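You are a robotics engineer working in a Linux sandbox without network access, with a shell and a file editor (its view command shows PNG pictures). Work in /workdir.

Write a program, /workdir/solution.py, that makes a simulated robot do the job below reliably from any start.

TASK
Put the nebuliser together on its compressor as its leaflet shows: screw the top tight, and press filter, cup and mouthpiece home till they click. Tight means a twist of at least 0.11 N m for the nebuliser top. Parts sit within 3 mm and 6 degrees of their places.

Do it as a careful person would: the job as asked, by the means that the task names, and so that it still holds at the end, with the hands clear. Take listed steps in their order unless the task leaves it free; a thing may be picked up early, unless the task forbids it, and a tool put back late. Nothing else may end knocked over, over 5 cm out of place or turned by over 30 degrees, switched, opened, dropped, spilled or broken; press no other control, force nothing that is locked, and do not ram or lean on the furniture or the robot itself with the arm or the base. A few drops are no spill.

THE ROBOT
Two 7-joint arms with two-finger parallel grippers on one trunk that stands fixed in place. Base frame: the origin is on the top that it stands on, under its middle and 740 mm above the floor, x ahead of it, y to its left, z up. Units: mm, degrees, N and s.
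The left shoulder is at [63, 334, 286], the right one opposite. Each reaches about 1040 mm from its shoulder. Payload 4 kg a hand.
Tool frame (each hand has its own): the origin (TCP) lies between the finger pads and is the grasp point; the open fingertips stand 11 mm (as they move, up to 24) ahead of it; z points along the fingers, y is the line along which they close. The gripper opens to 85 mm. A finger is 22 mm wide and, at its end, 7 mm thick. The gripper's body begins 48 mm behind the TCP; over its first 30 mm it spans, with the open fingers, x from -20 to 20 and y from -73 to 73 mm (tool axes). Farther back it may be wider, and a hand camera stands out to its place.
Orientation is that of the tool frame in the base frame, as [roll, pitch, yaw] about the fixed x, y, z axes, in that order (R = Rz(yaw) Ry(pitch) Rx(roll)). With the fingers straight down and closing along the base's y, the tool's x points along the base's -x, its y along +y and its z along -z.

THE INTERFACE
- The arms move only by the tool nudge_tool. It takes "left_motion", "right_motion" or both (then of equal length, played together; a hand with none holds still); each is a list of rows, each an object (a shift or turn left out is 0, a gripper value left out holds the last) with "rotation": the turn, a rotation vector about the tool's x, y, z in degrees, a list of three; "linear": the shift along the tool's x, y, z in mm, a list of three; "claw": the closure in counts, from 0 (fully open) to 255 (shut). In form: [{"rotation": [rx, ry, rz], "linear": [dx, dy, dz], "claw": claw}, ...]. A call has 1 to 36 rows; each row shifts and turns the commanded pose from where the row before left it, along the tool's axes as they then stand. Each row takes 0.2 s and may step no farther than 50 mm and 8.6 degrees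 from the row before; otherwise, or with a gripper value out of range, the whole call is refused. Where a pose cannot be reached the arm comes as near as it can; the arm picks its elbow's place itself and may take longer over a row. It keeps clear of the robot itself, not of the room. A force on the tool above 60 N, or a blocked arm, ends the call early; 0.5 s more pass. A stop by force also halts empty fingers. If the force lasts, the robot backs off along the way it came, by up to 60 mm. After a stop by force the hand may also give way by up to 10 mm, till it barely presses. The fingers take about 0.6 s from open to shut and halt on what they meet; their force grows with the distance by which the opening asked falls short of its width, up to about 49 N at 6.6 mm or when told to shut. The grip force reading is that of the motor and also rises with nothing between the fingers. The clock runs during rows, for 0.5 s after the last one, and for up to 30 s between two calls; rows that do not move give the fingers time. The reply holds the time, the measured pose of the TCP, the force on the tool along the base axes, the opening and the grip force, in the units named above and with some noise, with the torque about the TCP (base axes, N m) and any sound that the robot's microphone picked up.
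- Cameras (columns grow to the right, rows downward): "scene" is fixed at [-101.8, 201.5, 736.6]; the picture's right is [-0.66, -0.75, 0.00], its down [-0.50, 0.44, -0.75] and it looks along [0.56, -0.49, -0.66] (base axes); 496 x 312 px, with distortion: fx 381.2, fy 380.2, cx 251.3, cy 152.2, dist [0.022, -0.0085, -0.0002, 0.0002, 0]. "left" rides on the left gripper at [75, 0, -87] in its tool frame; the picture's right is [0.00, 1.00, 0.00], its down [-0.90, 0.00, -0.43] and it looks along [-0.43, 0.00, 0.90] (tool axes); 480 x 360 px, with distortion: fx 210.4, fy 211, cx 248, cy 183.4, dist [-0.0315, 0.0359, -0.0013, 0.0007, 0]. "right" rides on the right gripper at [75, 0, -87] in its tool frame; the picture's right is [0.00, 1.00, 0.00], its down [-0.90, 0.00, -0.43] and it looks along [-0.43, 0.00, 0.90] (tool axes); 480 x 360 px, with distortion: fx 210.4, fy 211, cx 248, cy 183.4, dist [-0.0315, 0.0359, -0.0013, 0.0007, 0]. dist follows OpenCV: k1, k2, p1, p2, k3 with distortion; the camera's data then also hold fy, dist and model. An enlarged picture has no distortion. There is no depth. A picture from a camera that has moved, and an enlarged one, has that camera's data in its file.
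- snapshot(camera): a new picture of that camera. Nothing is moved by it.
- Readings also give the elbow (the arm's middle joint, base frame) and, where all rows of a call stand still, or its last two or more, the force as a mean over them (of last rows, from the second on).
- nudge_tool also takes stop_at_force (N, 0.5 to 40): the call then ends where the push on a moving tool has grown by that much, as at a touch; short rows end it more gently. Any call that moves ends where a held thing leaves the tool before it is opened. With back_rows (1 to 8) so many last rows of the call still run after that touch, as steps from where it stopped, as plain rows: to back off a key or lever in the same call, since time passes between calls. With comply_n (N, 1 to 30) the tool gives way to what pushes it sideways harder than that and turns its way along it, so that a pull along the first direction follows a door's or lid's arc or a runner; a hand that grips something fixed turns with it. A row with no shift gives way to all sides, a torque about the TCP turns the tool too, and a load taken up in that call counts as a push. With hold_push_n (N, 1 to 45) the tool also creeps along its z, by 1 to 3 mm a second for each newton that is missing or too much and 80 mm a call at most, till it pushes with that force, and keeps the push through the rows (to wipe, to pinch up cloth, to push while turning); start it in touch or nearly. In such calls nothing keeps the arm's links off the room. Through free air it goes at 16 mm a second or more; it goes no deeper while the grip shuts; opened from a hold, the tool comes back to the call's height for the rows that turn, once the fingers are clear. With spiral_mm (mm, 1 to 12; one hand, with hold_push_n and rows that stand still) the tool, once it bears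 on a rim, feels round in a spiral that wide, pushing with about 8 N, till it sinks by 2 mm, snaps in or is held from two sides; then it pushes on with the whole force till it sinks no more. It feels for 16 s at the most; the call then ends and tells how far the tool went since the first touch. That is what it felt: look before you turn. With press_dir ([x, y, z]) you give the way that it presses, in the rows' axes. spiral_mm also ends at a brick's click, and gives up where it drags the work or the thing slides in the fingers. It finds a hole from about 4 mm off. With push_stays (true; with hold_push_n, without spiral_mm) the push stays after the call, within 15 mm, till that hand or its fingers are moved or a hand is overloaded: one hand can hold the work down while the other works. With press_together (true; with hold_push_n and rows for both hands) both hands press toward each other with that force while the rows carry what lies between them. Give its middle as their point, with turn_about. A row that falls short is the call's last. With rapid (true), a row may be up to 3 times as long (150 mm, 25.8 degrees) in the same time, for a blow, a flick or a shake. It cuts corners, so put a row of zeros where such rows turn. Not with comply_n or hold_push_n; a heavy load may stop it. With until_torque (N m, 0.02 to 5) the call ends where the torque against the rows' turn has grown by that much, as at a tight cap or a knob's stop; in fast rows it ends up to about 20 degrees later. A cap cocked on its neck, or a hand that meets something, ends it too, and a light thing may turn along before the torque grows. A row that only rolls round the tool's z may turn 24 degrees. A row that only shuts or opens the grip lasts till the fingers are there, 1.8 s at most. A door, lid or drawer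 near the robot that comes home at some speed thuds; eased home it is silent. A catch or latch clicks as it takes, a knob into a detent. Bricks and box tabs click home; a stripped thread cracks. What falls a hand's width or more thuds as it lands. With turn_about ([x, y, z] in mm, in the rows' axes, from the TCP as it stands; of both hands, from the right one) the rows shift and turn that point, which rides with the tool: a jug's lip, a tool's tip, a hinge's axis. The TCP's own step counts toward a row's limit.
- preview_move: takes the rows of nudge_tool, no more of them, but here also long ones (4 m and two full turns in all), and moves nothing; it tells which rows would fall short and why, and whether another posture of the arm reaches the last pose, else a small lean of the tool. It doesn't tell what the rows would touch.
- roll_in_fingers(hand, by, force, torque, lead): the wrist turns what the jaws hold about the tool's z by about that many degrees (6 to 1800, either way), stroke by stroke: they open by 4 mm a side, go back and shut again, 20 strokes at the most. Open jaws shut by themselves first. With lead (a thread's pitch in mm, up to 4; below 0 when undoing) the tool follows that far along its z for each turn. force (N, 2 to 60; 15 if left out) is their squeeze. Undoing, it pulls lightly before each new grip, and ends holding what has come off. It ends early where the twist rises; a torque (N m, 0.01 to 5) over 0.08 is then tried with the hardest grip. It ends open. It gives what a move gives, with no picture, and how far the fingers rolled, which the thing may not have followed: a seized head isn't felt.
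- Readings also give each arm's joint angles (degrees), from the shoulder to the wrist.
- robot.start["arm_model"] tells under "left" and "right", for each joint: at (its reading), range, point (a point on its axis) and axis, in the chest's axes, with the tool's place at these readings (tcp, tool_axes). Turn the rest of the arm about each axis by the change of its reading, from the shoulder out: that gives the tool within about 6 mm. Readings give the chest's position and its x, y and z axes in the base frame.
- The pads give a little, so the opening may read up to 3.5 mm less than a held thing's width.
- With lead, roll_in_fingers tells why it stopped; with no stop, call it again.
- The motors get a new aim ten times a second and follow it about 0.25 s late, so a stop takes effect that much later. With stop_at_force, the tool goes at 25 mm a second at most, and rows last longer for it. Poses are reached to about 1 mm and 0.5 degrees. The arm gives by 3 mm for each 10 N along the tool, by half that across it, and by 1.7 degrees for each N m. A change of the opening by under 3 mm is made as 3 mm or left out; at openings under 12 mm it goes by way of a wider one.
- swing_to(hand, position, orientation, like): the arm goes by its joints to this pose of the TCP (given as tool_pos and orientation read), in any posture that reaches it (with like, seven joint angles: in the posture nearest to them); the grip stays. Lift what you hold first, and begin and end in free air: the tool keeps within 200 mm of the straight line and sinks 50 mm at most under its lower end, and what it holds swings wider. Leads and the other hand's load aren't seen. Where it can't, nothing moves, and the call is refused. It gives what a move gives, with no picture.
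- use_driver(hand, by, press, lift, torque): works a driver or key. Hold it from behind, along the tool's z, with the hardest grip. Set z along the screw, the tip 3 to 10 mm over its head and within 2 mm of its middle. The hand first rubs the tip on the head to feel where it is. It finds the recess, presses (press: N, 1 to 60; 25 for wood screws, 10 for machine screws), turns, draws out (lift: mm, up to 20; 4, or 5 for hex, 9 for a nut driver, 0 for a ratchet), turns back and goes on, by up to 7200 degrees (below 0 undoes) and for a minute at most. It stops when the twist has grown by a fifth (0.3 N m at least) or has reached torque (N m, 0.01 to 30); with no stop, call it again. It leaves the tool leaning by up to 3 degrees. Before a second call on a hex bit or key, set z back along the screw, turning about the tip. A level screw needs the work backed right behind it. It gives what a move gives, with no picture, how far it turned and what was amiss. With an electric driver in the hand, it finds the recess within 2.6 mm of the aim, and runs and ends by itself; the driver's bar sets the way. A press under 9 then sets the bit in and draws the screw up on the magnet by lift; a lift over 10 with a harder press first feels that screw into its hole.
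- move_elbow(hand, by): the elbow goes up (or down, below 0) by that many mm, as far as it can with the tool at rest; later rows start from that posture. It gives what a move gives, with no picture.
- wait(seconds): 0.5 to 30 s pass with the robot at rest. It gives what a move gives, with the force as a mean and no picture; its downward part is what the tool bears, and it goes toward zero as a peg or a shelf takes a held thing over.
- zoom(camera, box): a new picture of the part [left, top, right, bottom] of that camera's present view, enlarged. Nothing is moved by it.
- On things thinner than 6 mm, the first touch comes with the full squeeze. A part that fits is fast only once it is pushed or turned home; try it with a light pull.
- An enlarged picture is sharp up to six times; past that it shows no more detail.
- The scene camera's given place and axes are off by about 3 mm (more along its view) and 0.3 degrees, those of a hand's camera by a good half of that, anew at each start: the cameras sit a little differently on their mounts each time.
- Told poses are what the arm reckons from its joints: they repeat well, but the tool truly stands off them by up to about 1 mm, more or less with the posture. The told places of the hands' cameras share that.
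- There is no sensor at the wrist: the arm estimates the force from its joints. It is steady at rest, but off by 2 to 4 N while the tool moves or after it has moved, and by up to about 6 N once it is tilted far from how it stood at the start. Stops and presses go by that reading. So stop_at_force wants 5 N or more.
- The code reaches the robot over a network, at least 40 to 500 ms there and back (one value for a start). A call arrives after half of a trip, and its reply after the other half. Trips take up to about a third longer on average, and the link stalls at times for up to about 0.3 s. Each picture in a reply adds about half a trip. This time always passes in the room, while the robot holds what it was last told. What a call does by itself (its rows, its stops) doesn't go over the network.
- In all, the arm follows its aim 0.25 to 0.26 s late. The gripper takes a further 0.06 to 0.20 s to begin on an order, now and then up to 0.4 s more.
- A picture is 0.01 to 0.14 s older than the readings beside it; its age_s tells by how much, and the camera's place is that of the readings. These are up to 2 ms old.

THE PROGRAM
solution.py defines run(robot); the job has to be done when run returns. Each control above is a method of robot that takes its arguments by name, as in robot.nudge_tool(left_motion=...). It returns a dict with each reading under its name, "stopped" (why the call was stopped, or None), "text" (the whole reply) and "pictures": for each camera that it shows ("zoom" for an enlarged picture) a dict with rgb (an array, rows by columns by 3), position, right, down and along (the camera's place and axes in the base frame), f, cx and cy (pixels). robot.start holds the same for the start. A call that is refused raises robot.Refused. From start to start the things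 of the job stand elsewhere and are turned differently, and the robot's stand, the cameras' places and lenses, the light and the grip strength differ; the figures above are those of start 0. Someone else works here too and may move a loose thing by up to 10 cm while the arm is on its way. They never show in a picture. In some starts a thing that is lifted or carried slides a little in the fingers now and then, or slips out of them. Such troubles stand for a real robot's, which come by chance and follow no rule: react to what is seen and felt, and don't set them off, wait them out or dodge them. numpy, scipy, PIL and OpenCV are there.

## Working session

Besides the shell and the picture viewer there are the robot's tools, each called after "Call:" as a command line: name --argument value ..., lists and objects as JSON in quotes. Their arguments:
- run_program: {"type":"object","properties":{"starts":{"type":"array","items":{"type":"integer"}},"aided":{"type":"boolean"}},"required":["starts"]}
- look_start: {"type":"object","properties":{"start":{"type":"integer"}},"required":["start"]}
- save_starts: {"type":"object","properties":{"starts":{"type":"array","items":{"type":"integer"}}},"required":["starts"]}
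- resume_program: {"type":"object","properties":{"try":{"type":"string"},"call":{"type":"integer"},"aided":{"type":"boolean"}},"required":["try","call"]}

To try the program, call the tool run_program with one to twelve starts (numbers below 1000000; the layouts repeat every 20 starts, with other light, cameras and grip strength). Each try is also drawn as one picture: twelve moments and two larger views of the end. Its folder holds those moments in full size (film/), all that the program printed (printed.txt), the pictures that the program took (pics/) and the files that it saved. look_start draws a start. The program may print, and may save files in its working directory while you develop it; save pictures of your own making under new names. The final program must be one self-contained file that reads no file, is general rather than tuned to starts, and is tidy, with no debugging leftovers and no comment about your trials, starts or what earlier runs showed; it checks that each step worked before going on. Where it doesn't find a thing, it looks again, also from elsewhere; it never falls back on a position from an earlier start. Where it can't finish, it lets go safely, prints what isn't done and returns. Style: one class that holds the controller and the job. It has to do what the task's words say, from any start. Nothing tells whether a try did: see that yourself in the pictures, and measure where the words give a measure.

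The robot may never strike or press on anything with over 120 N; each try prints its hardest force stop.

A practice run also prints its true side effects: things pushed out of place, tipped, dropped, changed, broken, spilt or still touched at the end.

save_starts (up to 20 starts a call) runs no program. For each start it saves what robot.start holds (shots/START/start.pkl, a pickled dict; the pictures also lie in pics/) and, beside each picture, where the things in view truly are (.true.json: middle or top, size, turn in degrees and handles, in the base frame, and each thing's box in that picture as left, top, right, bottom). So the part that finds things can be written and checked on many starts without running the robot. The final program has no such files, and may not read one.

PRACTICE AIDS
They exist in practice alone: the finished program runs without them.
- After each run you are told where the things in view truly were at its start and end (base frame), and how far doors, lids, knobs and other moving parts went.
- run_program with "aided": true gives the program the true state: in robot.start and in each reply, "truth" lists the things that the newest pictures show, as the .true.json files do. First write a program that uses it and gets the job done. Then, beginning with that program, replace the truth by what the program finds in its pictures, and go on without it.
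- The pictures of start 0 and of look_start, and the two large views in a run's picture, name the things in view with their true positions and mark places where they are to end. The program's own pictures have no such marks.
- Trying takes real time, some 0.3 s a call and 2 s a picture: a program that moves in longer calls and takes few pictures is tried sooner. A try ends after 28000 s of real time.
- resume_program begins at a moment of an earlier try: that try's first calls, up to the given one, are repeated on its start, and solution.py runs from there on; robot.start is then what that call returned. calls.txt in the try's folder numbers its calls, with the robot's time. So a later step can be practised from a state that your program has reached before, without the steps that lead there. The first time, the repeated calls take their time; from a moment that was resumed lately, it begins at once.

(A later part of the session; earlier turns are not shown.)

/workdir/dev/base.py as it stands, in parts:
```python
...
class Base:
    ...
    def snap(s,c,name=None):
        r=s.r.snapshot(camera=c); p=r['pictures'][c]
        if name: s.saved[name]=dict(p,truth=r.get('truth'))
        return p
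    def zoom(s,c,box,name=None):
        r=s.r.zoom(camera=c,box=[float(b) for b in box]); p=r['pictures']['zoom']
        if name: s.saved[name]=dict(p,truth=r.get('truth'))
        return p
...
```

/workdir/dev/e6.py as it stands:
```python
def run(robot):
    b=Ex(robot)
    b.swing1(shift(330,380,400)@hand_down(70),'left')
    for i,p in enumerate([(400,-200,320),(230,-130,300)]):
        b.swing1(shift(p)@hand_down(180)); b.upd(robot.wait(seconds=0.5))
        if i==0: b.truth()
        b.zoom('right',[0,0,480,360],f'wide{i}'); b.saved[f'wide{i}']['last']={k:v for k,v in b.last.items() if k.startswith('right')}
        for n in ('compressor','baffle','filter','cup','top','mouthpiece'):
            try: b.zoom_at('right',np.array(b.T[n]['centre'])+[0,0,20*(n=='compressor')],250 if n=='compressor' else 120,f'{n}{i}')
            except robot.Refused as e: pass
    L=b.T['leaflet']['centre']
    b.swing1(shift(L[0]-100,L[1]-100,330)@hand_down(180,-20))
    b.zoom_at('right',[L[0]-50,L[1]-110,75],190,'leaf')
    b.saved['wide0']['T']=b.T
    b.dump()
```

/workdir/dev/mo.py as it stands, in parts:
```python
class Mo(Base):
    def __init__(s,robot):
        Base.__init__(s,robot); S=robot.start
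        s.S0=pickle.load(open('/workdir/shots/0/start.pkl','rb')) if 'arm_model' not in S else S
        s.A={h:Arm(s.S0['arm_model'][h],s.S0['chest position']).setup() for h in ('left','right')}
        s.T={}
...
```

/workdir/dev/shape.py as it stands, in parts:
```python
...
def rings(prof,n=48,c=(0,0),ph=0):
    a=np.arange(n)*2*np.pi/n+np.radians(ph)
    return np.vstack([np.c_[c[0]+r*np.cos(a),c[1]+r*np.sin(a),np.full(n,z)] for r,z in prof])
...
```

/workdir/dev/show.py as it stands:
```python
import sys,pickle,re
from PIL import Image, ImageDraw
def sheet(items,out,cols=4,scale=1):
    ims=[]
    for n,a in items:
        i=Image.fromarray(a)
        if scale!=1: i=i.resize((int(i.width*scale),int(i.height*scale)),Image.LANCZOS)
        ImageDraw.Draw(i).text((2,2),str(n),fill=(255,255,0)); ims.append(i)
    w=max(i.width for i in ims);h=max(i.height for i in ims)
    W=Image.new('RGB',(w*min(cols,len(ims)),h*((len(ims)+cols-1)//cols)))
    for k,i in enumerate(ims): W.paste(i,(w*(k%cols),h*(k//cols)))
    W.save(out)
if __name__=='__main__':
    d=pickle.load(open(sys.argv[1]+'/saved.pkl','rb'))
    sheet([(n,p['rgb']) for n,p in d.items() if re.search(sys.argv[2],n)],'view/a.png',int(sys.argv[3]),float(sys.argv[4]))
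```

View /workdir/view/a.png

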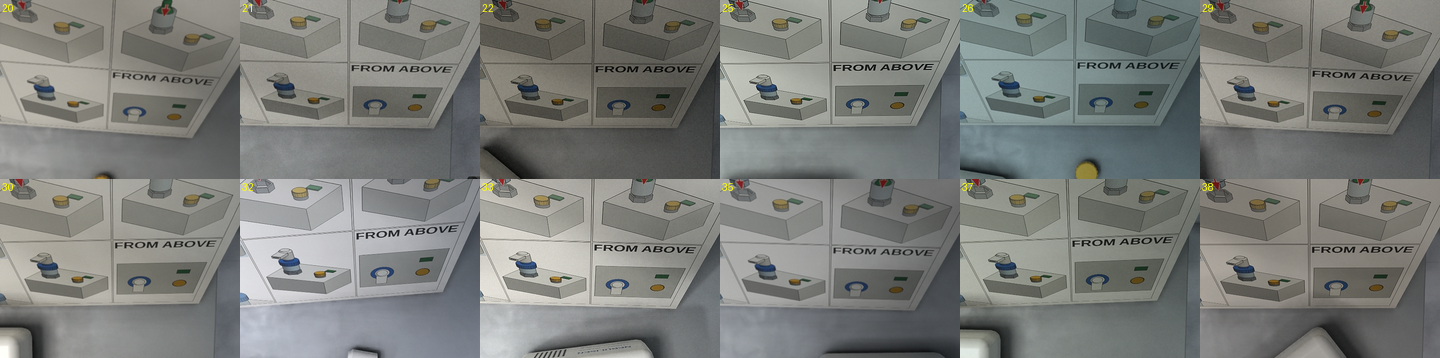

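View /workdir/view/b.png

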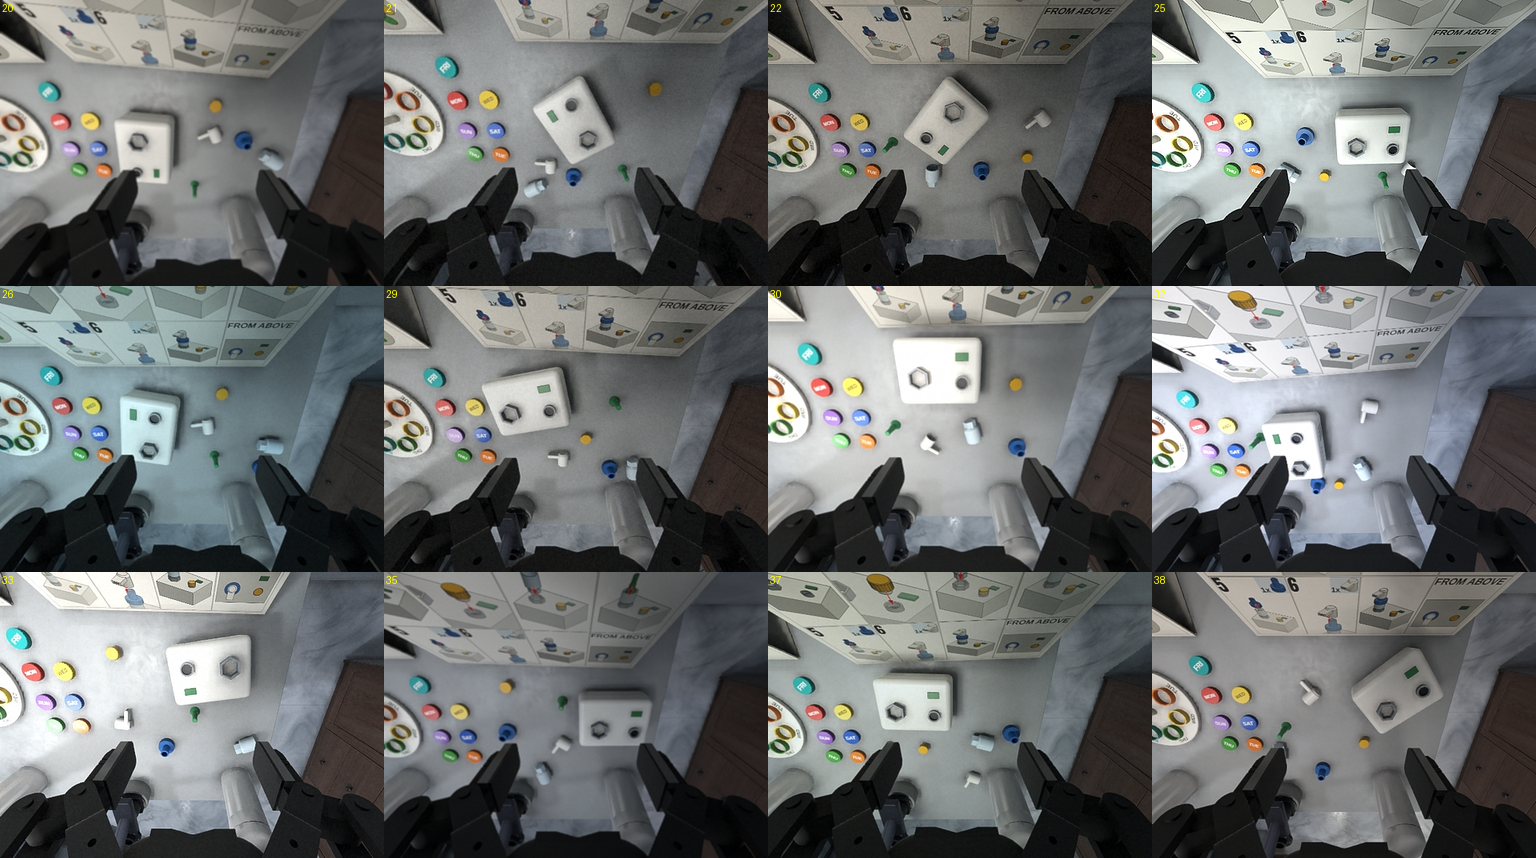

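```bash
cd /workdir; mkdir -p src; cat > src/a_head.py <<'E'
"""Assemble the nebuliser on its compressor: filter, cup, baffle, top, mouthpiece.

Things are located by fitting their outlines to pictures of the right hand's camera.
Poses are 4 x 4 matrices in the base frame, in mm and degrees. A part's own frame has
its origin under its middle and z along its axis, as it stands in the finished device.
"""
import itertools

import cv2
import numpy as np
from scipy.spatial.transform import Rotation

X, Y, Z = np.eye(3)


def shift(*offset):
    pose = np.eye(4)
    pose[:3, 3] = np.hstack(offset)
    return pose


def up(height):
    return shift(0, 0, height)


def turn(axis, degrees=1.0):
    pose = np.eye(4)
    pose[:3, :3] = cv2.Rodrigues(np.radians(degrees) * np.asarray(axis, float))[0]
    return pose


def inverse(pose):
    return np.linalg.inv(pose)


def apply(pose, points):
    return np.asarray(points, float) @ pose[:3, :3].T + pose[:3, 3]


def length(vectors):
    return np.linalg.norm(vectors, axis=-1)


def unit(vectors):
    return vectors / np.maximum(length(vectors), 1e-9)[..., None]


def bearing(vector):
    return np.degrees(np.arctan2(vector[1], vector[0]))


def angle_between(first, second):
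    return np.degrees(np.arccos(np.clip(first @ second, -1, 1)))


def rotation_vector(pose):
    return Rotation.from_matrix(pose[:3, :3]).as_rotvec(degrees=True)


def hand_down(heading, lean=0.0):
    """Fingers down and leaning toward the heading; the camera is on the side away from it."""
    return turn(Z, heading) @ turn(Y, 180 - lean)


def lathe(*profile, sides=40, centre=(0, 0), phase=0):
    """Corners of the convex solid with these (radius, height) rings."""
    angles = np.radians(phase + np.arange(sides) * 360 / sides)
    ring = np.c_[np.cos(angles), np.sin(angles), np.zeros(sides)]
    return np.vstack([radius * ring + (*centre, height) for radius, height in profile])


def block(centre, half, rounding=0.0):
    """Corners of a box, with rounded edges if asked."""
    angles = np.radians(np.linspace(0, 90, 5 if rounding else 1))
    bulge = np.array([(np.cos(a) * np.cos(b), np.sin(a) * np.cos(b), np.sin(b)) for a in angles for b in angles])
    corner = np.array(half) + rounding * (bulge - 1)
    return np.vstack([centre + signs * corner for signs in itertools.product((-1, 1), repeat=3)])


# Each thing as a union of convex pieces.
HOUSING = block((0, 0, 39), (80, 60, 39), 12)
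SWITCH = (44, 29, 79.4)
SHAPES = {
    "compressor": [lathe((20.8, 78), (20.8, 92), sides=6, centre=(-36, -8), phase=30),
                   lathe((13, 78), (13, 86.9), centre=(44, -16)), block(SWITCH, (11.9, 6.9, 1.4), 0.6)],
    "filter": [lathe((8.9, 0), (8.9, 8.5)), lathe((13.5, 8.5), (13.5, 20), (12, 21))],
    "cup": [lathe((15.1, 0), (15.1, 14), sides=6), lathe((14.6, 14), (19, 19.2), (19, 56.8), (18.2, 58))],
    "baffle": [lathe((13.4, 0), (13.4, 1.9), (7.4, 12)), lathe((7.4, 12), (7.4, 26), (6, 30)),
               lathe((6, 30), (6, 53.5), (4.5, 56))],
    "top": [lathe((22.5, 0), (22.5, 16)), lathe((10.9, 16), (10.9, 44), (9.6, 45))],
    "mouthpiece": [lathe((14.5, 0), (14.5, 31.1), (10.3, 36)), block((0, -20.85, 27), (9.9, 20.85, 5), 3.9)],
}
MIDDLE = {"compressor": (0, 0, 78), "filter": (0, 0, 13), "cup": (0, 0, 30), "baffle": (0, 0, 24),
          "top": (0, 0, 18), "mouthpiece": (0, -8, 20)}

# The ways in which a part can lie on the table: (tilt of its axis, spin about it).
RESTS = {
    "filter": [(0, 0), (180, 0), (90, 0), (62, 0)],
    "cup": [(90, 0), (90, 20), (90, 40), (0, 0), (180, 0)],
    "baffle": [(0, 0), (98.2, 0)],
    "top": [(0, 0), (112.5, 0), (90, 0), (180, 0)],
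    "mouthpiece": [(90, 86), (90, -86), (0, 0), (180, 0), (51, 0), (170, 0)],
}

TABLE = ((-20, 570), (-520, 170))
MAX_ZOOM = 6.0


def project(picture, points):
    local = apply(inverse(picture["pose"]), points)
    return picture["f"] * local[..., :2] / np.maximum(local[..., 2:], 5) + picture["centre"]


def sight(picture, pixel, height):
    """The point at this height that the pixel shows."""
    origin = picture["pose"][:3, 3]
    ray = picture["pose"][:3, :3] @ np.r_[(pixel - picture["centre"]) / picture["f"], 1]
    return origin + ray * (height - origin[2]) / min(ray[2], -1e-3)


def sample(image, pixels, interpolation=cv2.INTER_LINEAR):
    return cv2.remap(image, pixels.astype(np.float32), None, interpolation, borderMode=cv2.BORDER_REPLICATE)


def outline(picture, layers, pose, screens=(), spacing=4.0):
    """Points, pixels and outward normals along the visible outlines, and the share that is visible.

    Each layer is a union of convex pieces and hides the layers after it; screens hide them all.
    """
    def hull(corners):
        pixels = project(picture, corners)
        order = cv2.convexHull(pixels.astype(np.float32), returnPoints=False)[:, 0]
        order = np.r_[order, order[0]]
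        sides = np.diff(pixels[order], axis=0)
        normals = unit(sides[:, ::-1] * (1, -1))
        return corners[order], np.r_[0, np.cumsum(length(sides))], normals, (pixels[order[1:]] * normals).sum(1)

    hulls = [hull(corners) for corners in screens]
    found = []
    for layer in layers:
        own = [hull(apply(pose, corners)) for corners in layer]
        hulls += own
        for corners, run, normals, _ in own:
            stations = np.arange(0, run[-1], max(spacing, run[-1] / 400))
            points = np.column_stack([np.interp(stations, run, column) for column in corners.T])
            pixels = project(picture, points)
            seen = ((pixels > 4) & (pixels < picture["size"] - 5)).all(1)
            outer = np.ones(len(points), bool)
            for index, (other, _, sides, offsets) in enumerate(hulls):
                if other is not corners:
                    keep = seen if index < len(screens) else outer
                    keep &= (pixels @ sides.T - offsets).max(1) > 1
            facing = normals[np.searchsorted(run, stations, "right") - 1]
            found.append(np.c_[points, pixels, facing, seen][outer])
    found = np.vstack(found)
    visible = found[found[:, 7] > 0]
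    return visible[:, :3], visible[:, 3:5], visible[:, 5:7], len(visible) / len(found)


def nearest_edges(picture, pixels, normals, reach):
    """How far along each normal the likeliest edge lies, and whether there is one."""
    steps = np.arange(-reach - 1.5, reach + 1.6, 0.5)
    profile = sample(picture["tone"], pixels[:, None] + steps[:, None] * normals[:, None], cv2.INTER_CUBIC)
    slope = length(profile[:, 4:] - profile[:, :-4]) / (2 * picture["grain"])
    before, here, after, steps = slope[:, :-2], slope[:, 1:-1], slope[:, 2:], steps[3:-3]
    merit = (here >= np.maximum(before, after)) * np.minimum(here, 12 + 0.05 * here) * np.exp(-(steps / reach) ** 2)
    best = np.arange(len(pixels)), merit.argmax(1)
    bend = np.minimum(before[best] - 2 * here[best] + after[best], -1e-6)
    return steps[best[1]] + np.clip((before[best] - after[best]) / (4 * bend), -0.5, 0.5), merit[best] > 2.5


def edge_maps(picture):
    """Edge evidence at a third of the picture's size, for eight directions of the normal."""
    across, down = (cv2.Sobel(picture["tone"], -1, *order, scale=0.125) for order in ((1, 0), (0, 1)))
    slopes = [length(np.cos(a) * across + np.sin(a) * down) / picture["grain"] for a in np.arange(8) * np.pi / 8]
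    maps = []
    for index, slope in enumerate(slopes):
        evidence = np.clip((slope - 1.5 * slopes[index - 4] - 1.5) / 5, 0, 1).astype(np.float32)
        evidence = cv2.dilate(cv2.GaussianBlur(evidence, (0, 0), 1), np.ones((3, 3)))
        maps.append(cv2.GaussianBlur(evidence, (0, 0), 2.5)[::3, ::3])
    return maps


def tint(picture, name):
    """How much each pixel looks like the thing, or like its switch for the compressor."""
    colour = picture["tone"] - np.log(cv2.medianBlur(picture["rgb"], 75) + np.float32(25))
    red, green, blue = np.moveaxis(colour, 2, 0)
    if name in ("compressor", "baffle"):
        return green - np.maximum(red, blue)
    if name == "filter":
        return np.minimum(red, green) - blue
    if name == "top":
        return blue - np.maximum(red, green)
    vivid = cv2.dilate(np.uint8(np.ptp(colour, axis=2) > 0.4), np.ones((7, 7)))
    return np.minimum(length(cv2.Laplacian(picture["tone"], -1, ksize=3)), 0.25) * (1 - vivid)


def resting(name, place, heading, tilt, spin):
    """The pose of a part that lies on the table with its middle over this place."""
    pose = shift(place[:2], 0) @ turn(Z, heading) @ turn(X, tilt) @ turn(Z, spin) @ inverse(shift(MIDDLE[name]))
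    return up(-apply(pose, np.vstack(SHAPES[name]))[:, 2].min()) @ pose


def leeway(frame, shifts, turns, axis=Z, spin=0.0):
    """Covariance of a pose: spreads along and about the frame's axes, and about one more axis."""
    spread = np.zeros((6, 7))
    spread[:3, :3] = frame[:3, :3] * shifts
    spread[3:, 3:] = np.c_[frame[:3, :3] * turns, axis * spin]
    return spread @ spread.T


def fingertip(width):
    """How far the fingertips stand ahead of the TCP at this opening."""
    return np.sqrt(57.0 ** 2 - (width / 2 - 6.1) ** 2) - 32.9


def hand_blocks(width):
    """The pieces of the gripper that its camera sees, in the tool frame."""
    half, tip = width / 2, fingertip(width)
    finger = [block((0, half + 6.5, tip - 22), (11.5, 6.5, 23)), block((0, half + 18, tip - 58), (18, 22, 20))]
    return finger + [piece * (1, -1, 1) for piece in finger] + [block((0, 0, -62), (20, 45, 14))]


def hand_spheres(width):
    """Spheres (x, y, z, radius) in the tool frame that cover the hand, its cameras and the wrist."""
    half, tip = width / 2, fingertip(width)
    finger = [(x, half + 3.5, tip - z, 3.5) for x in (-8, 0, 8) for z in (3, 11, 19, 27, 35)]
    finger += [(0, half + 6.5, tip - z, 7) for z in (13, 23, 33)]
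    finger += [(0, half + 15, tip - 50, 18), (0, (half + 70) / 2, tip / 2 - 58, 22), (0, 55, -68, 23)]
    body = [(0, 0, -72, 25), (0, 28, -85, 28), (0, -28, -85, 28), (-40, 0, -104, 28), (80, 0, -102, 26)]
    body += [(58, y, -155, 28) for y in (-25, 0, 25)] + [(0, 0, -z, 52) for z in range(135, 320, 36)]
    return np.array(finger + [(x, -y, z, radius) for x, y, z, radius in finger] + body)


def solid(pose, *size):
    """An obstacle about this pose: a cylinder (radius, half height) or a box (three half sizes)."""
    return inverse(pose), np.array(size, float)


def bounding_solid(pose, corners):
    middle, half = (corners.max(0) + corners.min(0)) / 2, np.ptp(corners, axis=0) / 2
    is_round = abs(half[0] - half[1]) < 0.15 * half[0]
    return solid(pose @ shift(middle), *((half[:2].max(), half[2]) if is_round else half))


def clearance(spheres, solids):
    least = np.inf
    for into, size in solids:
        local = np.abs(apply(into, spheres[:, :3]))
        if len(size) == 2:
            local = np.column_stack([np.hypot(local[:, 0], local[:, 1]), local[:, 2]])
        beyond = local - size
        distance = length(np.maximum(beyond, 0)) + np.minimum(beyond.max(1), 0)
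        least = min(least, (distance - spheres[:, 3]).min())
    return least


E
cat > src/c_see.py <<'E'
    # ------------------------------------------------------------------ seeing

    def picture(self, point=None, span=None):
        """A picture of the hand camera: the whole view, or this many mm around a point."""
        size = self.lens["size"]
        middle, half = size / 2, size / 2
        if point is not None:
            camera = dict(self.lens, pose=self.tool() @ self.mount)
            depth = max(apply(inverse(camera["pose"]), point)[2], 20)
            half = half * np.clip(span * camera["f"] / depth / size[1], 1 / MAX_ZOOM, 1)
            middle = np.clip(project(camera, point), half, size - half)
        box = np.clip(np.r_[middle - half, middle + half], 0, np.r_[size, size])
        return self.develop(self.robot.zoom(camera="right", box=box.tolist())["pictures"]["zoom"])

    def develop(self, raw):
        pose = shift(raw["position"])
        pose[:3, :3] = Rotation.from_matrix(np.c_[raw["right"], raw["down"], raw["along"]]).as_matrix()
        rgb = np.ascontiguousarray(raw["rgb"], np.uint8)
        tone = cv2.GaussianBlur(np.log(rgb + np.float32(25)), (0, 0), 1.1)
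        grain = max(float(np.median(length(tone[:, 2:] - tone[:, :-2]))) / 2, 0.002)
        return {"pose": pose @ self.camera_error, "f": raw["f"], "centre": np.array([raw["cx"], raw["cy"]]),
                "size": np.array(rgb.shape[1::-1], float), "rgb": rgb, "tone": tone, "grain": grain}

    def layers(self, name):
        """A thing's convex pieces, front layer first; the compressor includes what is mounted on it."""
        if name != "compressor":
            return [SHAPES[name]]
        mounted = [apply(seat, piece) for part, seat in self.mounted.items() for piece in SHAPES[part]]
        return [SHAPES[name] + mounted, [HOUSING]]

    def pieces(self, name, pose):
        return [apply(pose, piece) for layer in self.layers(name) for piece in layer]

    def screens(self, picture, name, pose):
        """What may hide the thing: the hand, what it holds, and other things nearer to the camera."""
        if name == self.held:
            return []
        tool, eye = self.tool(), picture["pose"][:3, 3]
        screens = [apply(tool, piece) for piece in hand_blocks(self.width())]
        if self.held:
            screens += self.pieces(self.held, tool @ self.hold)
        distance = length(apply(pose, MIDDLE[name]) - eye)
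        for other, place in self.places.items():
            offset = apply(place, MIDDLE[other]) - eye
            if other != name and length(offset) < distance and offset @ picture["pose"][:3, 2] > 30:
                screens += self.pieces(other, place)
        return screens

    def edge_equations(self, name, pose, picture, screens, reach):
        """Weighted rows that tie small motions of the thing and of the camera to the edges found."""
        points, pixels, normals, share = outline(picture, self.layers(name), pose, screens)
        if len(points) < 15:
            return np.zeros((0, 12)), np.zeros(0), 0.0
        misses, found = nearest_edges(picture, pixels, normals, reach)
        axes, eye = picture["pose"][:3, :3], picture["pose"][:3, 3]
        local = (points - eye) @ axes
        pull = np.c_[normals, -(normals * local[:, :2]).sum(1) / local[:, 2]] @ axes.T * picture["f"] / local[:, 2:]
        rows = np.c_[pull, np.radians(np.cross(points - apply(pose, MIDDLE[name]), pull)),
                     -pull @ axes, -np.radians(np.cross(points - eye, pull)) @ axes]
        weights = found / np.hypot(1, misses / (reach / 3)) / (reach / 2)
        quality = np.mean(found * np.exp(-(misses / 2) ** 2)) * min(1, share / (0.2 if name == "compressor" else 0.6))
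        return rows * weights[:, None], misses * weights, quality

    def refine(self, name, pose, views, freedom, calibrate=False):
        """Fit a pose to (picture, screens) views; gives the pose, its quality and the camera's error."""
        prior = np.diag([0] * 6 + ([0.3] * 3 + [30.0] * 3 if calibrate else [1e9] * 6))
        prior[:6, :6] = np.linalg.inv(freedom)
        total, error = np.zeros(12), np.eye(4)
        for reach in (12, 9, 6, 5, 4, 3, 3, 3):
            rows, misses, qualities = zip(*(
                self.edge_equations(name, pose, dict(picture, pose=picture["pose"] @ error), screens, reach)
                for picture, screens in views))
            rows, misses = np.vstack(rows), np.hstack(misses)
            step = np.linalg.solve(rows.T @ rows + prior, rows.T @ misses - prior @ total)
            total += step
            middle = apply(pose, MIDDLE[name])
            pose = shift(middle + step[:3]) @ turn(step[3:6]) @ shift(-middle) @ pose
            error = shift(total[6:9]) @ turn(total[9:])
        return pose, min(qualities), error

    def match(self, name, guesses, picture, reach, freedom=None):
        """Slide each guessed pose over the picture by up to reach mm and refine the likeliest.

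        Without a freedom of its own the thing is taken to rest on the table. Gives (pose, quality).
        """
        screens = self.screens(picture, name, guesses[0])
        depth = apply(inverse(picture["pose"]) @ guesses[0], MIDDLE[name])[2]
        cells = int(np.clip(reach * picture["f"] / max(depth, 20) / 3, 1, 60))
        maps = [np.pad(evidence, cells + 1) for evidence in edge_maps(picture)]
        ranked = []
        for guess in guesses:
            _, pixels, normals, _ = outline(picture, self.layers(name), guess, screens, 7)
            if len(pixels) < 10:
                continue
            directions = np.round(bearing(normals.T) / 22.5).astype(int) % 8
            votes = sum(maps[direction][v:v + 2 * cells + 1, u:u + 2 * cells + 1]
                        for direction, (u, v) in zip(directions, np.round(pixels / 3).astype(int) + 1))
            slide = 3.0 * (np.array(np.unravel_index(votes.argmax(), votes.shape))[::-1] - cells)
            middle = apply(guess, MIDDLE[name])
            if freedom is None:
                offset = sight(picture, project(picture, middle) + slide, middle[2]) - middle
            else:
                offset = picture["pose"][:3, :2] @ slide * depth / picture["f"]
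            ranked.append((votes.max() / (len(pixels) + 10), shift(offset) @ guess))
        fits = [(guesses[0], 0.0)]
        for _, guess in sorted(ranked, key=lambda entry: -entry[0])[:5]:
            on_table = leeway(np.eye(4), (10, 10, self.height_doubt), (0.05, 0.05, 15), guess[:3, 2], 10)
            fits.append(self.refine(name, guess, [(picture, screens)], on_table if freedom is None else freedom)[:2])
        return max(fits, key=lambda fit: fit[1])

    def spots(self, picture, name):
        """Places on the table where the picture shows the thing's colour, likeliest first."""
        likeness = tint(picture, name)
        known = [apply(self.tool(), piece) for piece in hand_blocks(self.width())]
        for other, place in self.places.items():
            known += self.pieces(other, place) if other != name else []
        for piece in known:
            hull = cv2.convexHull(np.clip(project(picture, piece), -2000, 2000).astype(np.int32))
            cv2.polylines(cv2.fillConvexPoly(likeness, hull, 0), [hull], True, 0, 5)
        likeness = cv2.GaussianBlur(likeness, (0, 0), 6 if name in ("cup", "mouthpiece") else 3)
        rows, columns = np.nonzero((likeness == cv2.dilate(likeness, np.ones((15, 15)))) & (likeness > 0.025))
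        spots = []
        for index in np.argsort(-likeness[rows, columns]):
            spot = sight(picture, np.array([columns[index], rows[index]]), SWITCH[2] if name == "compressor" else 16)
            on_table = all(low < value < high for value, (low, high) in zip(spot, TABLE))
            if on_table and clearance(np.r_[spot, 0][None], self.fixtures) > 10:
                spots.append(spot)
        return spots[:7]

    def identify(self, name, spot):
        """Look closely at a spot and try every way in which the thing could lie there."""
        if name == "compressor":
            guesses = [shift(spot) @ turn(Z, yaw) @ inverse(shift(SWITCH)) for yaw in range(0, 360, 5)]
            return self.match(name, guesses, self.picture(spot, 270), 10)
        guesses = []
        for tilt, spin in RESTS[name]:
            period = 360 if tilt % 180 else PARTS[name]["period"]
            guesses += [resting(name, spot, heading, tilt, spin) for heading in range(0, period or 1, 15)]
        return self.match(name, guesses, self.picture(spot, 120), 28)

    def confirm(self, name, reach=8):
        """Measure a thing anew where it was last seen; forget its place if it isn't there."""
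        place = self.places[name]
        picture = self.picture(apply(place, MIDDLE[name]), 190 if name == "compressor" else 95)
        pose, quality = self.match(name, [place], picture, reach)
        if quality > GOOD_FIT:
            self.places[name] = pose
        return quality > GOOD_FIT

    def find_leaflet(self, picture):
        """The leaflet's stand as an obstacle, from the long straight edge where it meets the table."""
        xs, ys = np.arange(370.0, 590.0, 1.5), np.arange(-520.0, 150.0, 5.0)
        lines = []
        for slant in np.arange(-12, 12.1, 0.5):
            frame = shift(0, -180, 0) @ turn(Z, slant) @ shift(0, 180, 0)
            grid = np.stack(np.broadcast_arrays(xs[:, None], ys, 0.0), -1)
            grey = sample(picture["tone"], project(picture, apply(frame, grid))).mean(2)
            rise = cv2.blur(np.clip(grey[4:] - grey[:-4], -0.06, 0.06), (84, 1), borderType=cv2.BORDER_CONSTANT)
            lines += [(row.max(), x, frame @ shift(x, ys[row.argmax()], 0)) for row, x in zip(rise, xs[2:])]
        strongest = max(line[0] for line in lines)
        nearest = min(x for strength, x, _ in lines if strength > 0.75 * strongest)
        foot = max((line for line in lines if line[1] < nearest + 8), key=lambda line: line[0])[2]
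        return solid(foot @ turn(Y, 28) @ shift(97, 0, 100), 100, 235, 205)

E
cat > dev/tsee.py <<'E'
import sys,glob,pickle,time; sys.path.insert(0,'dev')
from show import sheet
exec(open('src/a_head.py').read()+'''
GOOD_FIT=0.6
PARTS=dict(filter=dict(period=0),cup=dict(period=60),baffle=dict(period=0),top=dict(period=0),mouthpiece=dict(period=360))
class J:
'''+open('src/c_see.py').read())
np.set_printoptions(precision=1,suppress=True,linewidth=170)
ims=[]
for r in sorted(glob.glob('runs/009_*')):
    D=pickle.load(open(r+'/saved.pkl','rb')); T=D['wide0']['T']
    j=J(); j.camera_error=np.eye(4); j.held=None; j.mounted={}; j.height_doubt=0.5
    j.fixtures=[solid(shift(60,-330,0),50,340),solid(shift(0,0,0),70,45,130)]
    for i in (0,1):
        j.places={}
        L=D[f'wide{i}']['last']; M=shift(L['right_tool_pos']); M[:3,:3]=Rotation.from_euler('xyz',L['right_orientation'],degrees=True).as_matrix()
        j.tool=lambda:M; j.width=lambda:85
        W=j.develop(D[f'wide{i}']); out=[]
        if i==0:
            s=j.find_leaflet(W); j.fixtures.append(s); F=inverse(s[0])@shift(-97,0,-100); t=T['leaflet']; E=shift(t['centre'][:2],0)@turn(Z,t['yaw']+90)@shift(-96,0,0)
            out.append(f"L{(inverse(E)@F)[:2,3]} {bearing((inverse(E)@F)[:,0]):.0f}")
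        t0=time.time()
        for n in ('compressor','filter','baffle','top','cup','mouthpiece'):
            t=T[n]; c=np.array(t['centre'])
            if n=='compressor': c=apply(shift(c[:2],0)@turn(Z,t['yaw']),SWITCH)
            sp=j.spots(W,n); d=[length((s-c)[:2]) for s in sp]
            if not d or min(d)>30 or f'{n}{i}' not in D: out.append(f'{n[:3]} --'); continue
            k=int(np.argmin(d)); P=j.develop(D[f'{n}{i}']); j.picture=lambda *a:P
            pose,q=j.identify(n,sp[k])
            V=np.vstack(sum(j.layers(n),[])); e=length((apply(pose,(V.min(0)+V.max(0))/2)-t['centre'])[:2])
            out.append(f'{n[:3]} #{k} q{q:.2f} e{e:.1f} t{angle_between(pose[:3,2],Z):.0f}')
            if q>0.6: j.places[n]=pose
            if q<0.75 or e>4 or abs(angle_between(pose[:3,2],Z)-t['tilt'])>5:
                im=P['rgb'].copy()
                for a in outline(P,j.layers(n),pose,j.screens(P,n,pose))[1]: cv2.circle(im,(int(round(a[0])),int(round(a[1]))),1,(255,0,0),-1)
                ims.append((f'{r[-2:]} {n}{i} {q:.2f}',im))
        print(r[-2:],i,' | '.join(out),f'{time.time()-t0:.0f}s')
sheet(ims[:20],'view/a.png',5,0.66)
E
python3 dev/tsee.py
```

```text
20 0 L[-0.2  2.3] -0 | com #2 q0.95 e1.2 t0 | fil #0 q0.91 e2.1 t0 | baf #1 q0.93 e2.5 t0 | top #0 q0.92 e3.0 t0 | cup #5 q0.90 e3.0 t90 | mou #4 q0.85 e1.7 t90 1s
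20 1 com #2 q0.90 e2.2 t0 | fil #0 q0.94 e2.6 t0 | baf #1 q0.96 e2.4 t0 | top #0 q0.96 e3.5 t0 | cup #2 q0.95 e3.5 t90 | mou #0 q0.94 e2.0 t90 1s
21 0 L[ 1.5 -0.2] -1 | com #5 q0.91 e3.9 t0 | fil #0 q0.96 e4.1 t0 | baf #2 q0.93 e3.9 t0 | top #0 q0.93 e4.3 t0 | cup #1 q0.88 e3.8 t90 | mou #1 q0.86 e4.1 t90 1s
21 1 com #3 q0.97 e3.9 t0 | fil -- | baf #2 q0.95 e3.8 t0 | top #1 q0.94 e4.3 t0 | cup #2 q0.92 e3.5 t90 | mou #2 q0.96 e3.8 t90 1s
22 0 L[-2.7 -5.8] 0 | com #2 q0.92 e1.5 t0 | fil #0 q0.87 e1.6 t0 | baf #1 q0.97 e1.7 t0 | top #0 q0.96 e2.1 t0 | cup #2 q0.87 e1.0 t90 | mou #2 q0.88 e1.8 t90 1s
22 1 com #2 q0.93 e1.6 t0 | fil #0 q0.91 e4.3 t62 | baf #1 q0.98 e2.3 t0 | top #2 q0.94 e2.3 t0 | cup #6 q0.85 e1.4 t90 | mou #0 q0.95 e2.1 t90 1s
25 0 L[-3.1 -0.1] 0 | com #1 q0.88 e1.9 t0 | fil #0 q0.84 e0.9 t0 | baf #1 q0.92 e1.2 t0 | top #0 q0.65 e6.3 t112 | cup #3 q0.70 e10.3 t90 | mou -- 1s
25 1 com #1 q0.97 e2.2 t0 | fil #2 q0.94 e1.5 t0 | baf #1 q0.96 e2.2 t0 | top #2 q0.91 e2.2 t0 | cup #0 q0.91 e1.3 t89 | mou #0 q0.95 e3.1 t90 1s
26 0 L[ 1.3 -2.9] -0 | com #2 q0.95 e2.7 t0 | fil #1 q0.88 e4.3 t0 | baf #1 q0.93 e3.9 t0 | top -- | cup #2 q0.70 e4.9 t90 | mou #1 q0.83 e4.0 t90 1s
26 1 com #2 q0.93 e3.9 t0 | fil #0 q0.89 e5.7 t0 | baf #1 q0.90 e4.7 t0 | top #2 q0.92 e4.7 t0 | cup #4 q0.78 e6.3 t90 | mou #0 q0.95 e5.0 t89 1s
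29 0 L[-0.8  3.6] -2 | com #2 q0.95 e1.9 t0 | fil #0 q0.95 e0.5 t0 | baf #1 q0.96 e1.5 t0 | top #0 q0.95 e1.5 t0 | cup #4 q0.94 e1.6 t91 | mou #0 q0.86 e0.9 t90 1s
29 1 com -- | fil #0 q0.94 e0.5 t0 | baf #1 q0.93 e1.1 t0 | top #0 q0.96 e1.3 t0 | cup #4 q0.94 e1.3 t90 | mou #0 q0.93 e1.0 t90 1s
30 0 L[ -0.4 -54.9] 4 | com #2 q0.93 e0.7 t0 | fil #0 q0.95 e0.7 t0 | baf #1 q0.96 e0.6 t0 | top #0 q0.97 e1.4 t0 | cup #1 q0.93 e1.4 t90 | mou #1 q0.86 e1.4 t90 2s
30 1 com -- | fil #0 q0.87 e3.2 t62 | baf #2 q0.98 e0.5 t0 | top #2 q0.94 e0.8 t0 | cup -- | mou #0 q0.80 e0.8 t90 1s
32 0 L[-0.   1.4] -0 | com #2 q0.94 e3.5 t0 | fil #0 q0.81 e3.2 t0 | baf #1 q0.95 e3.4 t0 | top #0 q0.89 e3.2 t0 | cup #2 q0.93 e1.8 t90 | mou #2 q0.93 e2.8 t90 1s
32 1 com #2 q0.93 e3.4 t0 | fil #0 q0.93 e3.0 t0 | baf #0 q0.95 e3.4 t0 | top #0 q0.95 e3.1 t0 | cup #1 q0.94 e1.9 t90 | mou #0 q0.93 e2.5 t90 1s
33 0 L[2.1 3.2] -1 | com #2 q0.96 e2.2 t0 | fil #1 q0.92 e1.5 t0 | baf #0 q0.96 e1.2 t0 | top #0 q0.94 e2.3 t0 | cup #1 q0.94 e1.6 t89 | mou #0 q0.88 e2.2 t90 1s
33 1 com #2 q0.98 e2.4 t0 | fil -- | baf #1 q0.98 e1.1 t0 | top #3 q0.94 e2.1 t0 | cup #2 q0.89 e1.3 t89 | mou #0 q0.66 e9.7 t170 1s
35 0 L[-1.8 -5. ] 2 | com #1 q0.88 e1.6 t0 | fil #0 q0.89 e1.4 t0 | baf #1 q0.97 e1.6 t0 | top #1 q0.91 e1.3 t0 | cup #0 q0.93 e1.6 t90 | mou #0 q0.92 e0.2 t90 1s
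35 1 com #2 q0.95 e0.6 t0 | fil #2 q0.91 e1.5 t0 | baf #1 q0.99 e1.4 t0 | top #2 q0.90 e1.0 t0 | cup #0 q0.93 e0.9 t90 | mou #0 q0.70 e0.3 t90 1s
37 0 L[ -2.3 -59.6] 3 | com #1 q0.94 e4.9 t0 | fil #0 q0.83 e4.4 t0 | baf -- | top #1 q0.92 e4.3 t0 | cup #5 q0.88 e4.3 t90 | mou #6 q0.90 e4.8 t90 1s
37 1 com #1 q0.93 e4.7 t0 | fil #2 q0.93 e4.7 t0 | baf #0 q0.98 e4.5 t0 | top #2 q0.95 e4.9 t0 | cup -- | mou #0 q0.89 e5.2 t90 1s
38 0 L[-3.3  0.8] -0 | com #2 q0.94 e4.6 t0 | fil #0 q0.89 e6.7 t0 | baf #1 q0.94 e7.2 t0 | top #0 q0.90 e8.0 t0 | cup -- | mou #2 q0.81 e5.8 t90 1s
38 1 com -- | fil #2 q0.91 e5.6 t0 | baf #1 q0.94 e5.6 t0 | top #0 q0.88 e6.8 t0 | cup #2 q0.76 e6.6 t91 | mou #2 q0.91 e4.5 t90 1s
```

View /workdir/view/a.png

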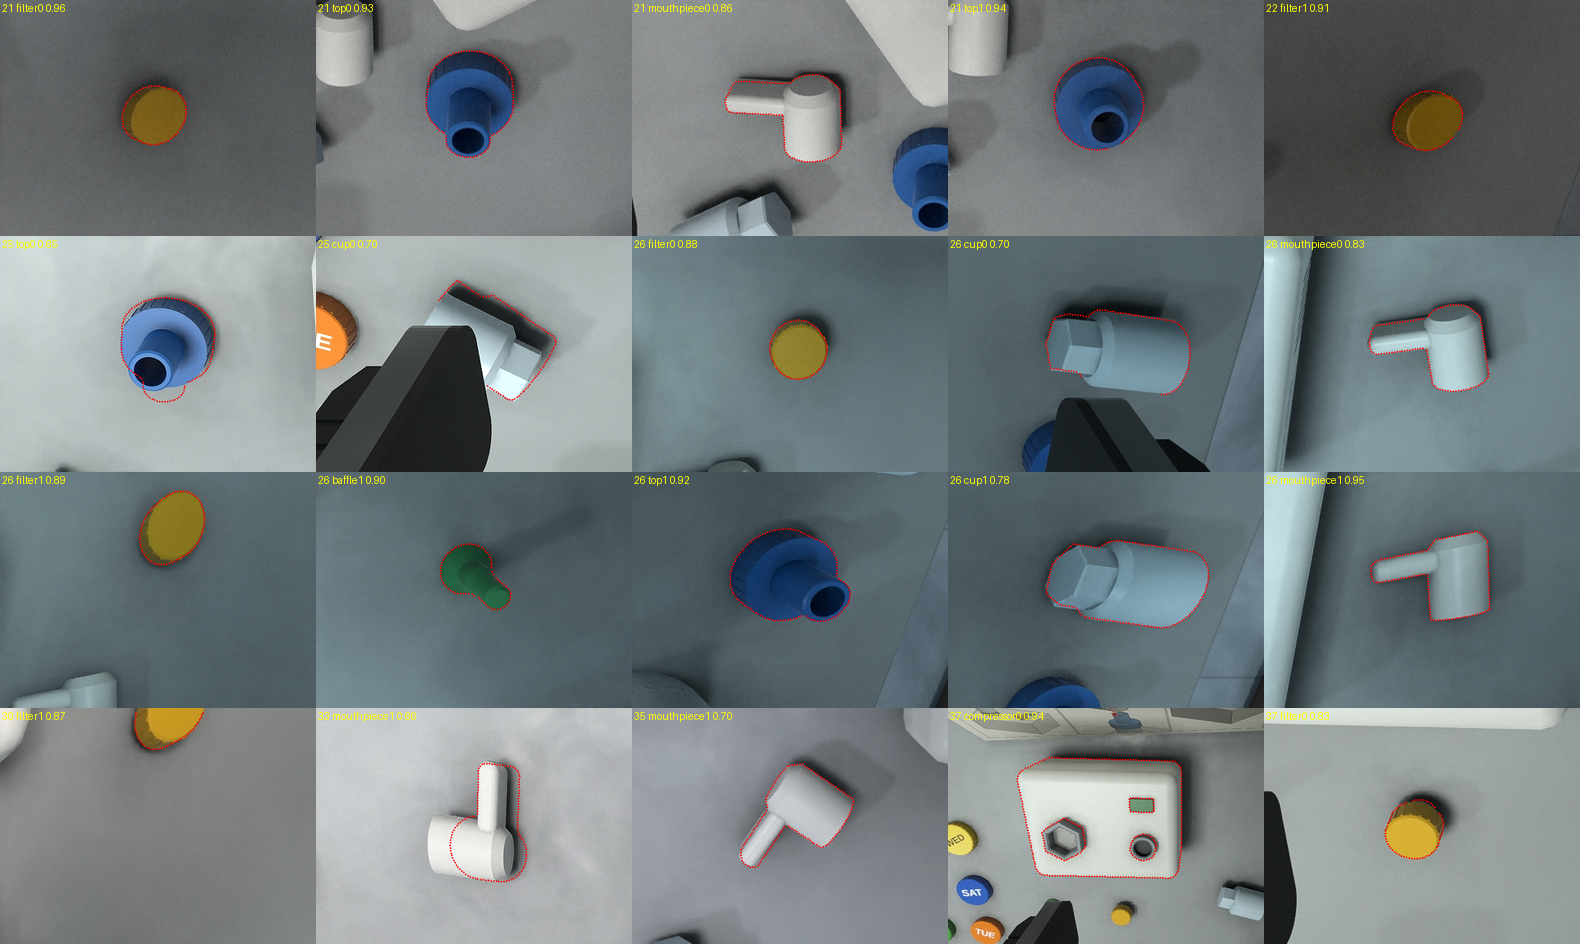

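```bash
cd /workdir; python3 - <<'E'
s=open('src/a_head.py').read()
a=s.index('def nearest_edges'); b=s.index('def tint')
s=s[:a]+'''def nearest_edges(picture, pixels, normals, reach):
    """How far along each normal the likeliest edge lies, and how surely it is one and not a shadow's."""
    steps = np.arange(-reach - 5, reach + 5.1, 0.5)
    profile = sample(picture["tone"], pixels[:, None] + steps[:, None] * normals[:, None], cv2.INTER_CUBIC)
    slope = length(profile[:, 4:] - profile[:, :-4]) / (2 * picture["grain"])
    before, here, after, steps = slope[:, 7:-9], slope[:, 8:-8], slope[:, 9:-7], steps[10:-10]
    crisp = (here >= np.maximum(before, after)) * (here - 2 * np.minimum(slope[:, :-16], slope[:, 16:]))
    merit = np.minimum(crisp, 8 + 0.05 * crisp) * np.exp(-(steps / reach) ** 2)
    best = np.arange(len(pixels)), merit.argmax(1)
    bend = np.minimum(before[best] - 2 * here[best] + after[best], -1e-6)
    misses = steps[best[1]] + np.clip((before[best] - after[best]) / (4 * bend), -0.5, 0.5)
    return misses, np.clip(crisp[best] / 2 - 0.25, 0, 1)


def edge_maps(picture):
    """Evidence of crisp edges at a third of the picture's size, for eight directions of the normal."""
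    across, down = (cv2.Sobel(picture["tone"], -1, *order, scale=0.125) for order in ((1, 0), (0, 1)))
    angles = np.arange(8, dtype=np.float32) * np.pi / 8
    slopes = [length(np.cos(angle) * across + np.sin(angle) * down) / picture["grain"] for angle in angles]
    maps = []
    for index, slope in enumerate(slopes):
        soft = cv2.morphologyEx(slope, cv2.MORPH_OPEN, cv2.getStructuringElement(cv2.MORPH_ELLIPSE, (9, 9)))
        evidence = np.clip((slope - 2 * soft - 1.5 * slopes[index - 4] - 1) / 3, 0, 1)
        evidence = cv2.dilate(cv2.GaussianBlur(evidence, (0, 0), 1), np.ones((5, 5)))
        maps.append(cv2.GaussianBlur(evidence, (0, 0), 2)[::3, ::3])
    return maps


'''+s[b:]
open('src/a_head.py','w').write(s)
s=open('src/c_see.py').read()
a=s.index("        guesses = []\n"); b=s.index('    def confirm')
s=s[:a]+'''        picture, fits = self.picture(spot, 120), []
        for tilt, spin in RESTS[name]:
            period = 360 if tilt % 180 else PARTS[name]["period"]
            guesses = [resting(name, spot, heading, tilt, spin) for heading in range(0, period or 1, 6)]
            pose, quality = self.match(name, guesses, picture, 28)
            fits.append((pose, quality - 0.08 * (tilt != RESTS[name][0][0])))
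        return max(fits, key=lambda fit: fit[1])

'''+s[b:]
s=s.replace("        maps = [np.pad(evidence, cells + 1) for evidence in edge_maps(picture)]","""        if "edges" not in picture:
            picture["edges"] = edge_maps(picture)
        maps = [np.pad(evidence, cells + 1) for evidence in picture["edges"]]""").replace("[:5]:\n            on_table","[:3]:\n            on_table")
open('src/c_see.py','w').write(s)
s=open('dev/tsee.py').read()
s=s.replace("out.append(f'{n[:3]} #{k} q{q:.2f} e{e:.1f} t{angle_between(pose[:3,2],Z):.0f}')","""o={'cup':'mouthpiece','mouthpiece':'cup','baffle':'compressor','compressor':'baffle','top':'cup','filter':'mouthpiece'}[n]; wq=j.identify(o,sp[k])[1]
            out.append(f'{n[:3]}{k} {q*100:.0f}/{wq*100:.0f}')""").replace("e>4","e>8.5")
open('dev/tsee.py','w').write(s)
E
python3 dev/tsee.py
```

```text
20 0 L[-0.2  2.3] -0 | com2 92/29 | fil0 83/29 | baf1 93/18 | top0 88/38 | cup5 92/40 | mou4 83/41 5s
20 1 com2 84/50 | fil0 90/37 | baf1 95/20 | top0 94/35 | cup2 95/43 | mou0 93/38 5s
21 0 L[ 1.5 -0.2] -1 | com5 88/44 | fil0 95/34 | baf2 92/26 | top0 89/35 | cup1 86/37 | mou1 84/41 6s
21 1 com3 93/41 | fil -- | baf2 94/18 | top1 86/46 | cup2 90/45 | mou2 92/40 4s
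22 0 L[-2.7 -5.8] 0 | com2 86/30 | fil0 84/36 | baf1 97/24 | top0 92/38 | cup2 86/43 | mou2 87/41 5s
22 1 com2 86/47 | fil0 88/33 | baf1 98/25 | top2 92/39 | cup6 79/47 | mou0 93/40 5s
25 0 L[-3.1 -0.1] 0 | com1 85/38 | fil0 80/32 | baf1 92/25 | top0 87/37 | cup3 82/57 | mou -- 4s
25 1 com1 95/31 | fil2 94/35 | baf1 96/25 | top2 91/40 | cup0 89/47 | mou0 95/50 5s
26 0 L[ 1.3 -2.9] -0 | com2 94/36 | fil1 87/29 | baf1 93/22 | top -- | cup2 90/38 | mou1 82/40 4s
26 1 com2 88/41 | fil0 88/37 | baf1 90/19 | top2 90/36 | cup4 92/50 | mou0 91/38 5s
29 0 L[-0.8  3.6] -2 | com2 92/42 | fil0 94/33 | baf1 96/22 | top0 92/40 | cup4 87/47 | mou0 81/39 5s
29 1 com -- | fil0 92/29 | baf1 94/22 | top0 91/35 | cup4 90/39 | mou0 93/40 4s
30 0 L[ -0.4 -54.9] 4 | com2 89/47 | fil0 93/29 | baf1 96/24 | top0 91/40 | cup1 93/42 | mou1 83/43 5s
30 1 com -- | fil0 79/31 | baf2 98/20 | top2 93/39 | cup -- | mou0 86/42 3s
32 0 L[-0.   1.4] -0 | com2 93/48 | fil0 79/49 | baf1 95/25 | top0 83/51 | cup2 93/41 | mou2 93/41 5s
32 1 com2 87/53 | fil0 93/39 | baf0 95/21 | top0 91/44 | cup1 93/41 | mou0 94/43 5s
33 0 L[2.1 3.2] -1 | com2 95/67 | fil1 89/33 | baf0 96/26 | top0 89/41 | cup1 92/57 | mou0 87/41 6s
33 1 com2 98/44 | fil -- | baf1 97/20 | top3 88/39 | cup2 92/43 | mou0 91/41 4s
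35 0 L[-1.8 -5. ] 2 | com1 87/27 | fil0 90/40 | baf1 97/28 | top1 87/53 | cup0 94/40 | mou0 92/39 6s
35 1 com2 93/30 | fil2 88/35 | baf1 99/28 | top2 55/35 | cup0 93/40 | mou0 95/41 5s
37 0 L[ -2.3 -59.6] 3 | com1 92/41 | fil0 82/32 | baf -- | top1 89/39 | cup5 89/38 | mou6 90/42 5s
37 1 com1 89/45 | fil2 91/37 | baf0 98/21 | top2 92/37 | cup -- | mou0 88/43 4s
38 0 L[-3.3  0.8] -0 | com2 93/52 | fil0 87/37 | baf1 94/30 | top0 87/41 | cup -- | mou2 77/42 4s
38 1 com -- | fil2 91/34 | baf1 94/25 | top0 86/43 | cup2 90/43 | mou2 90/44 4s
```

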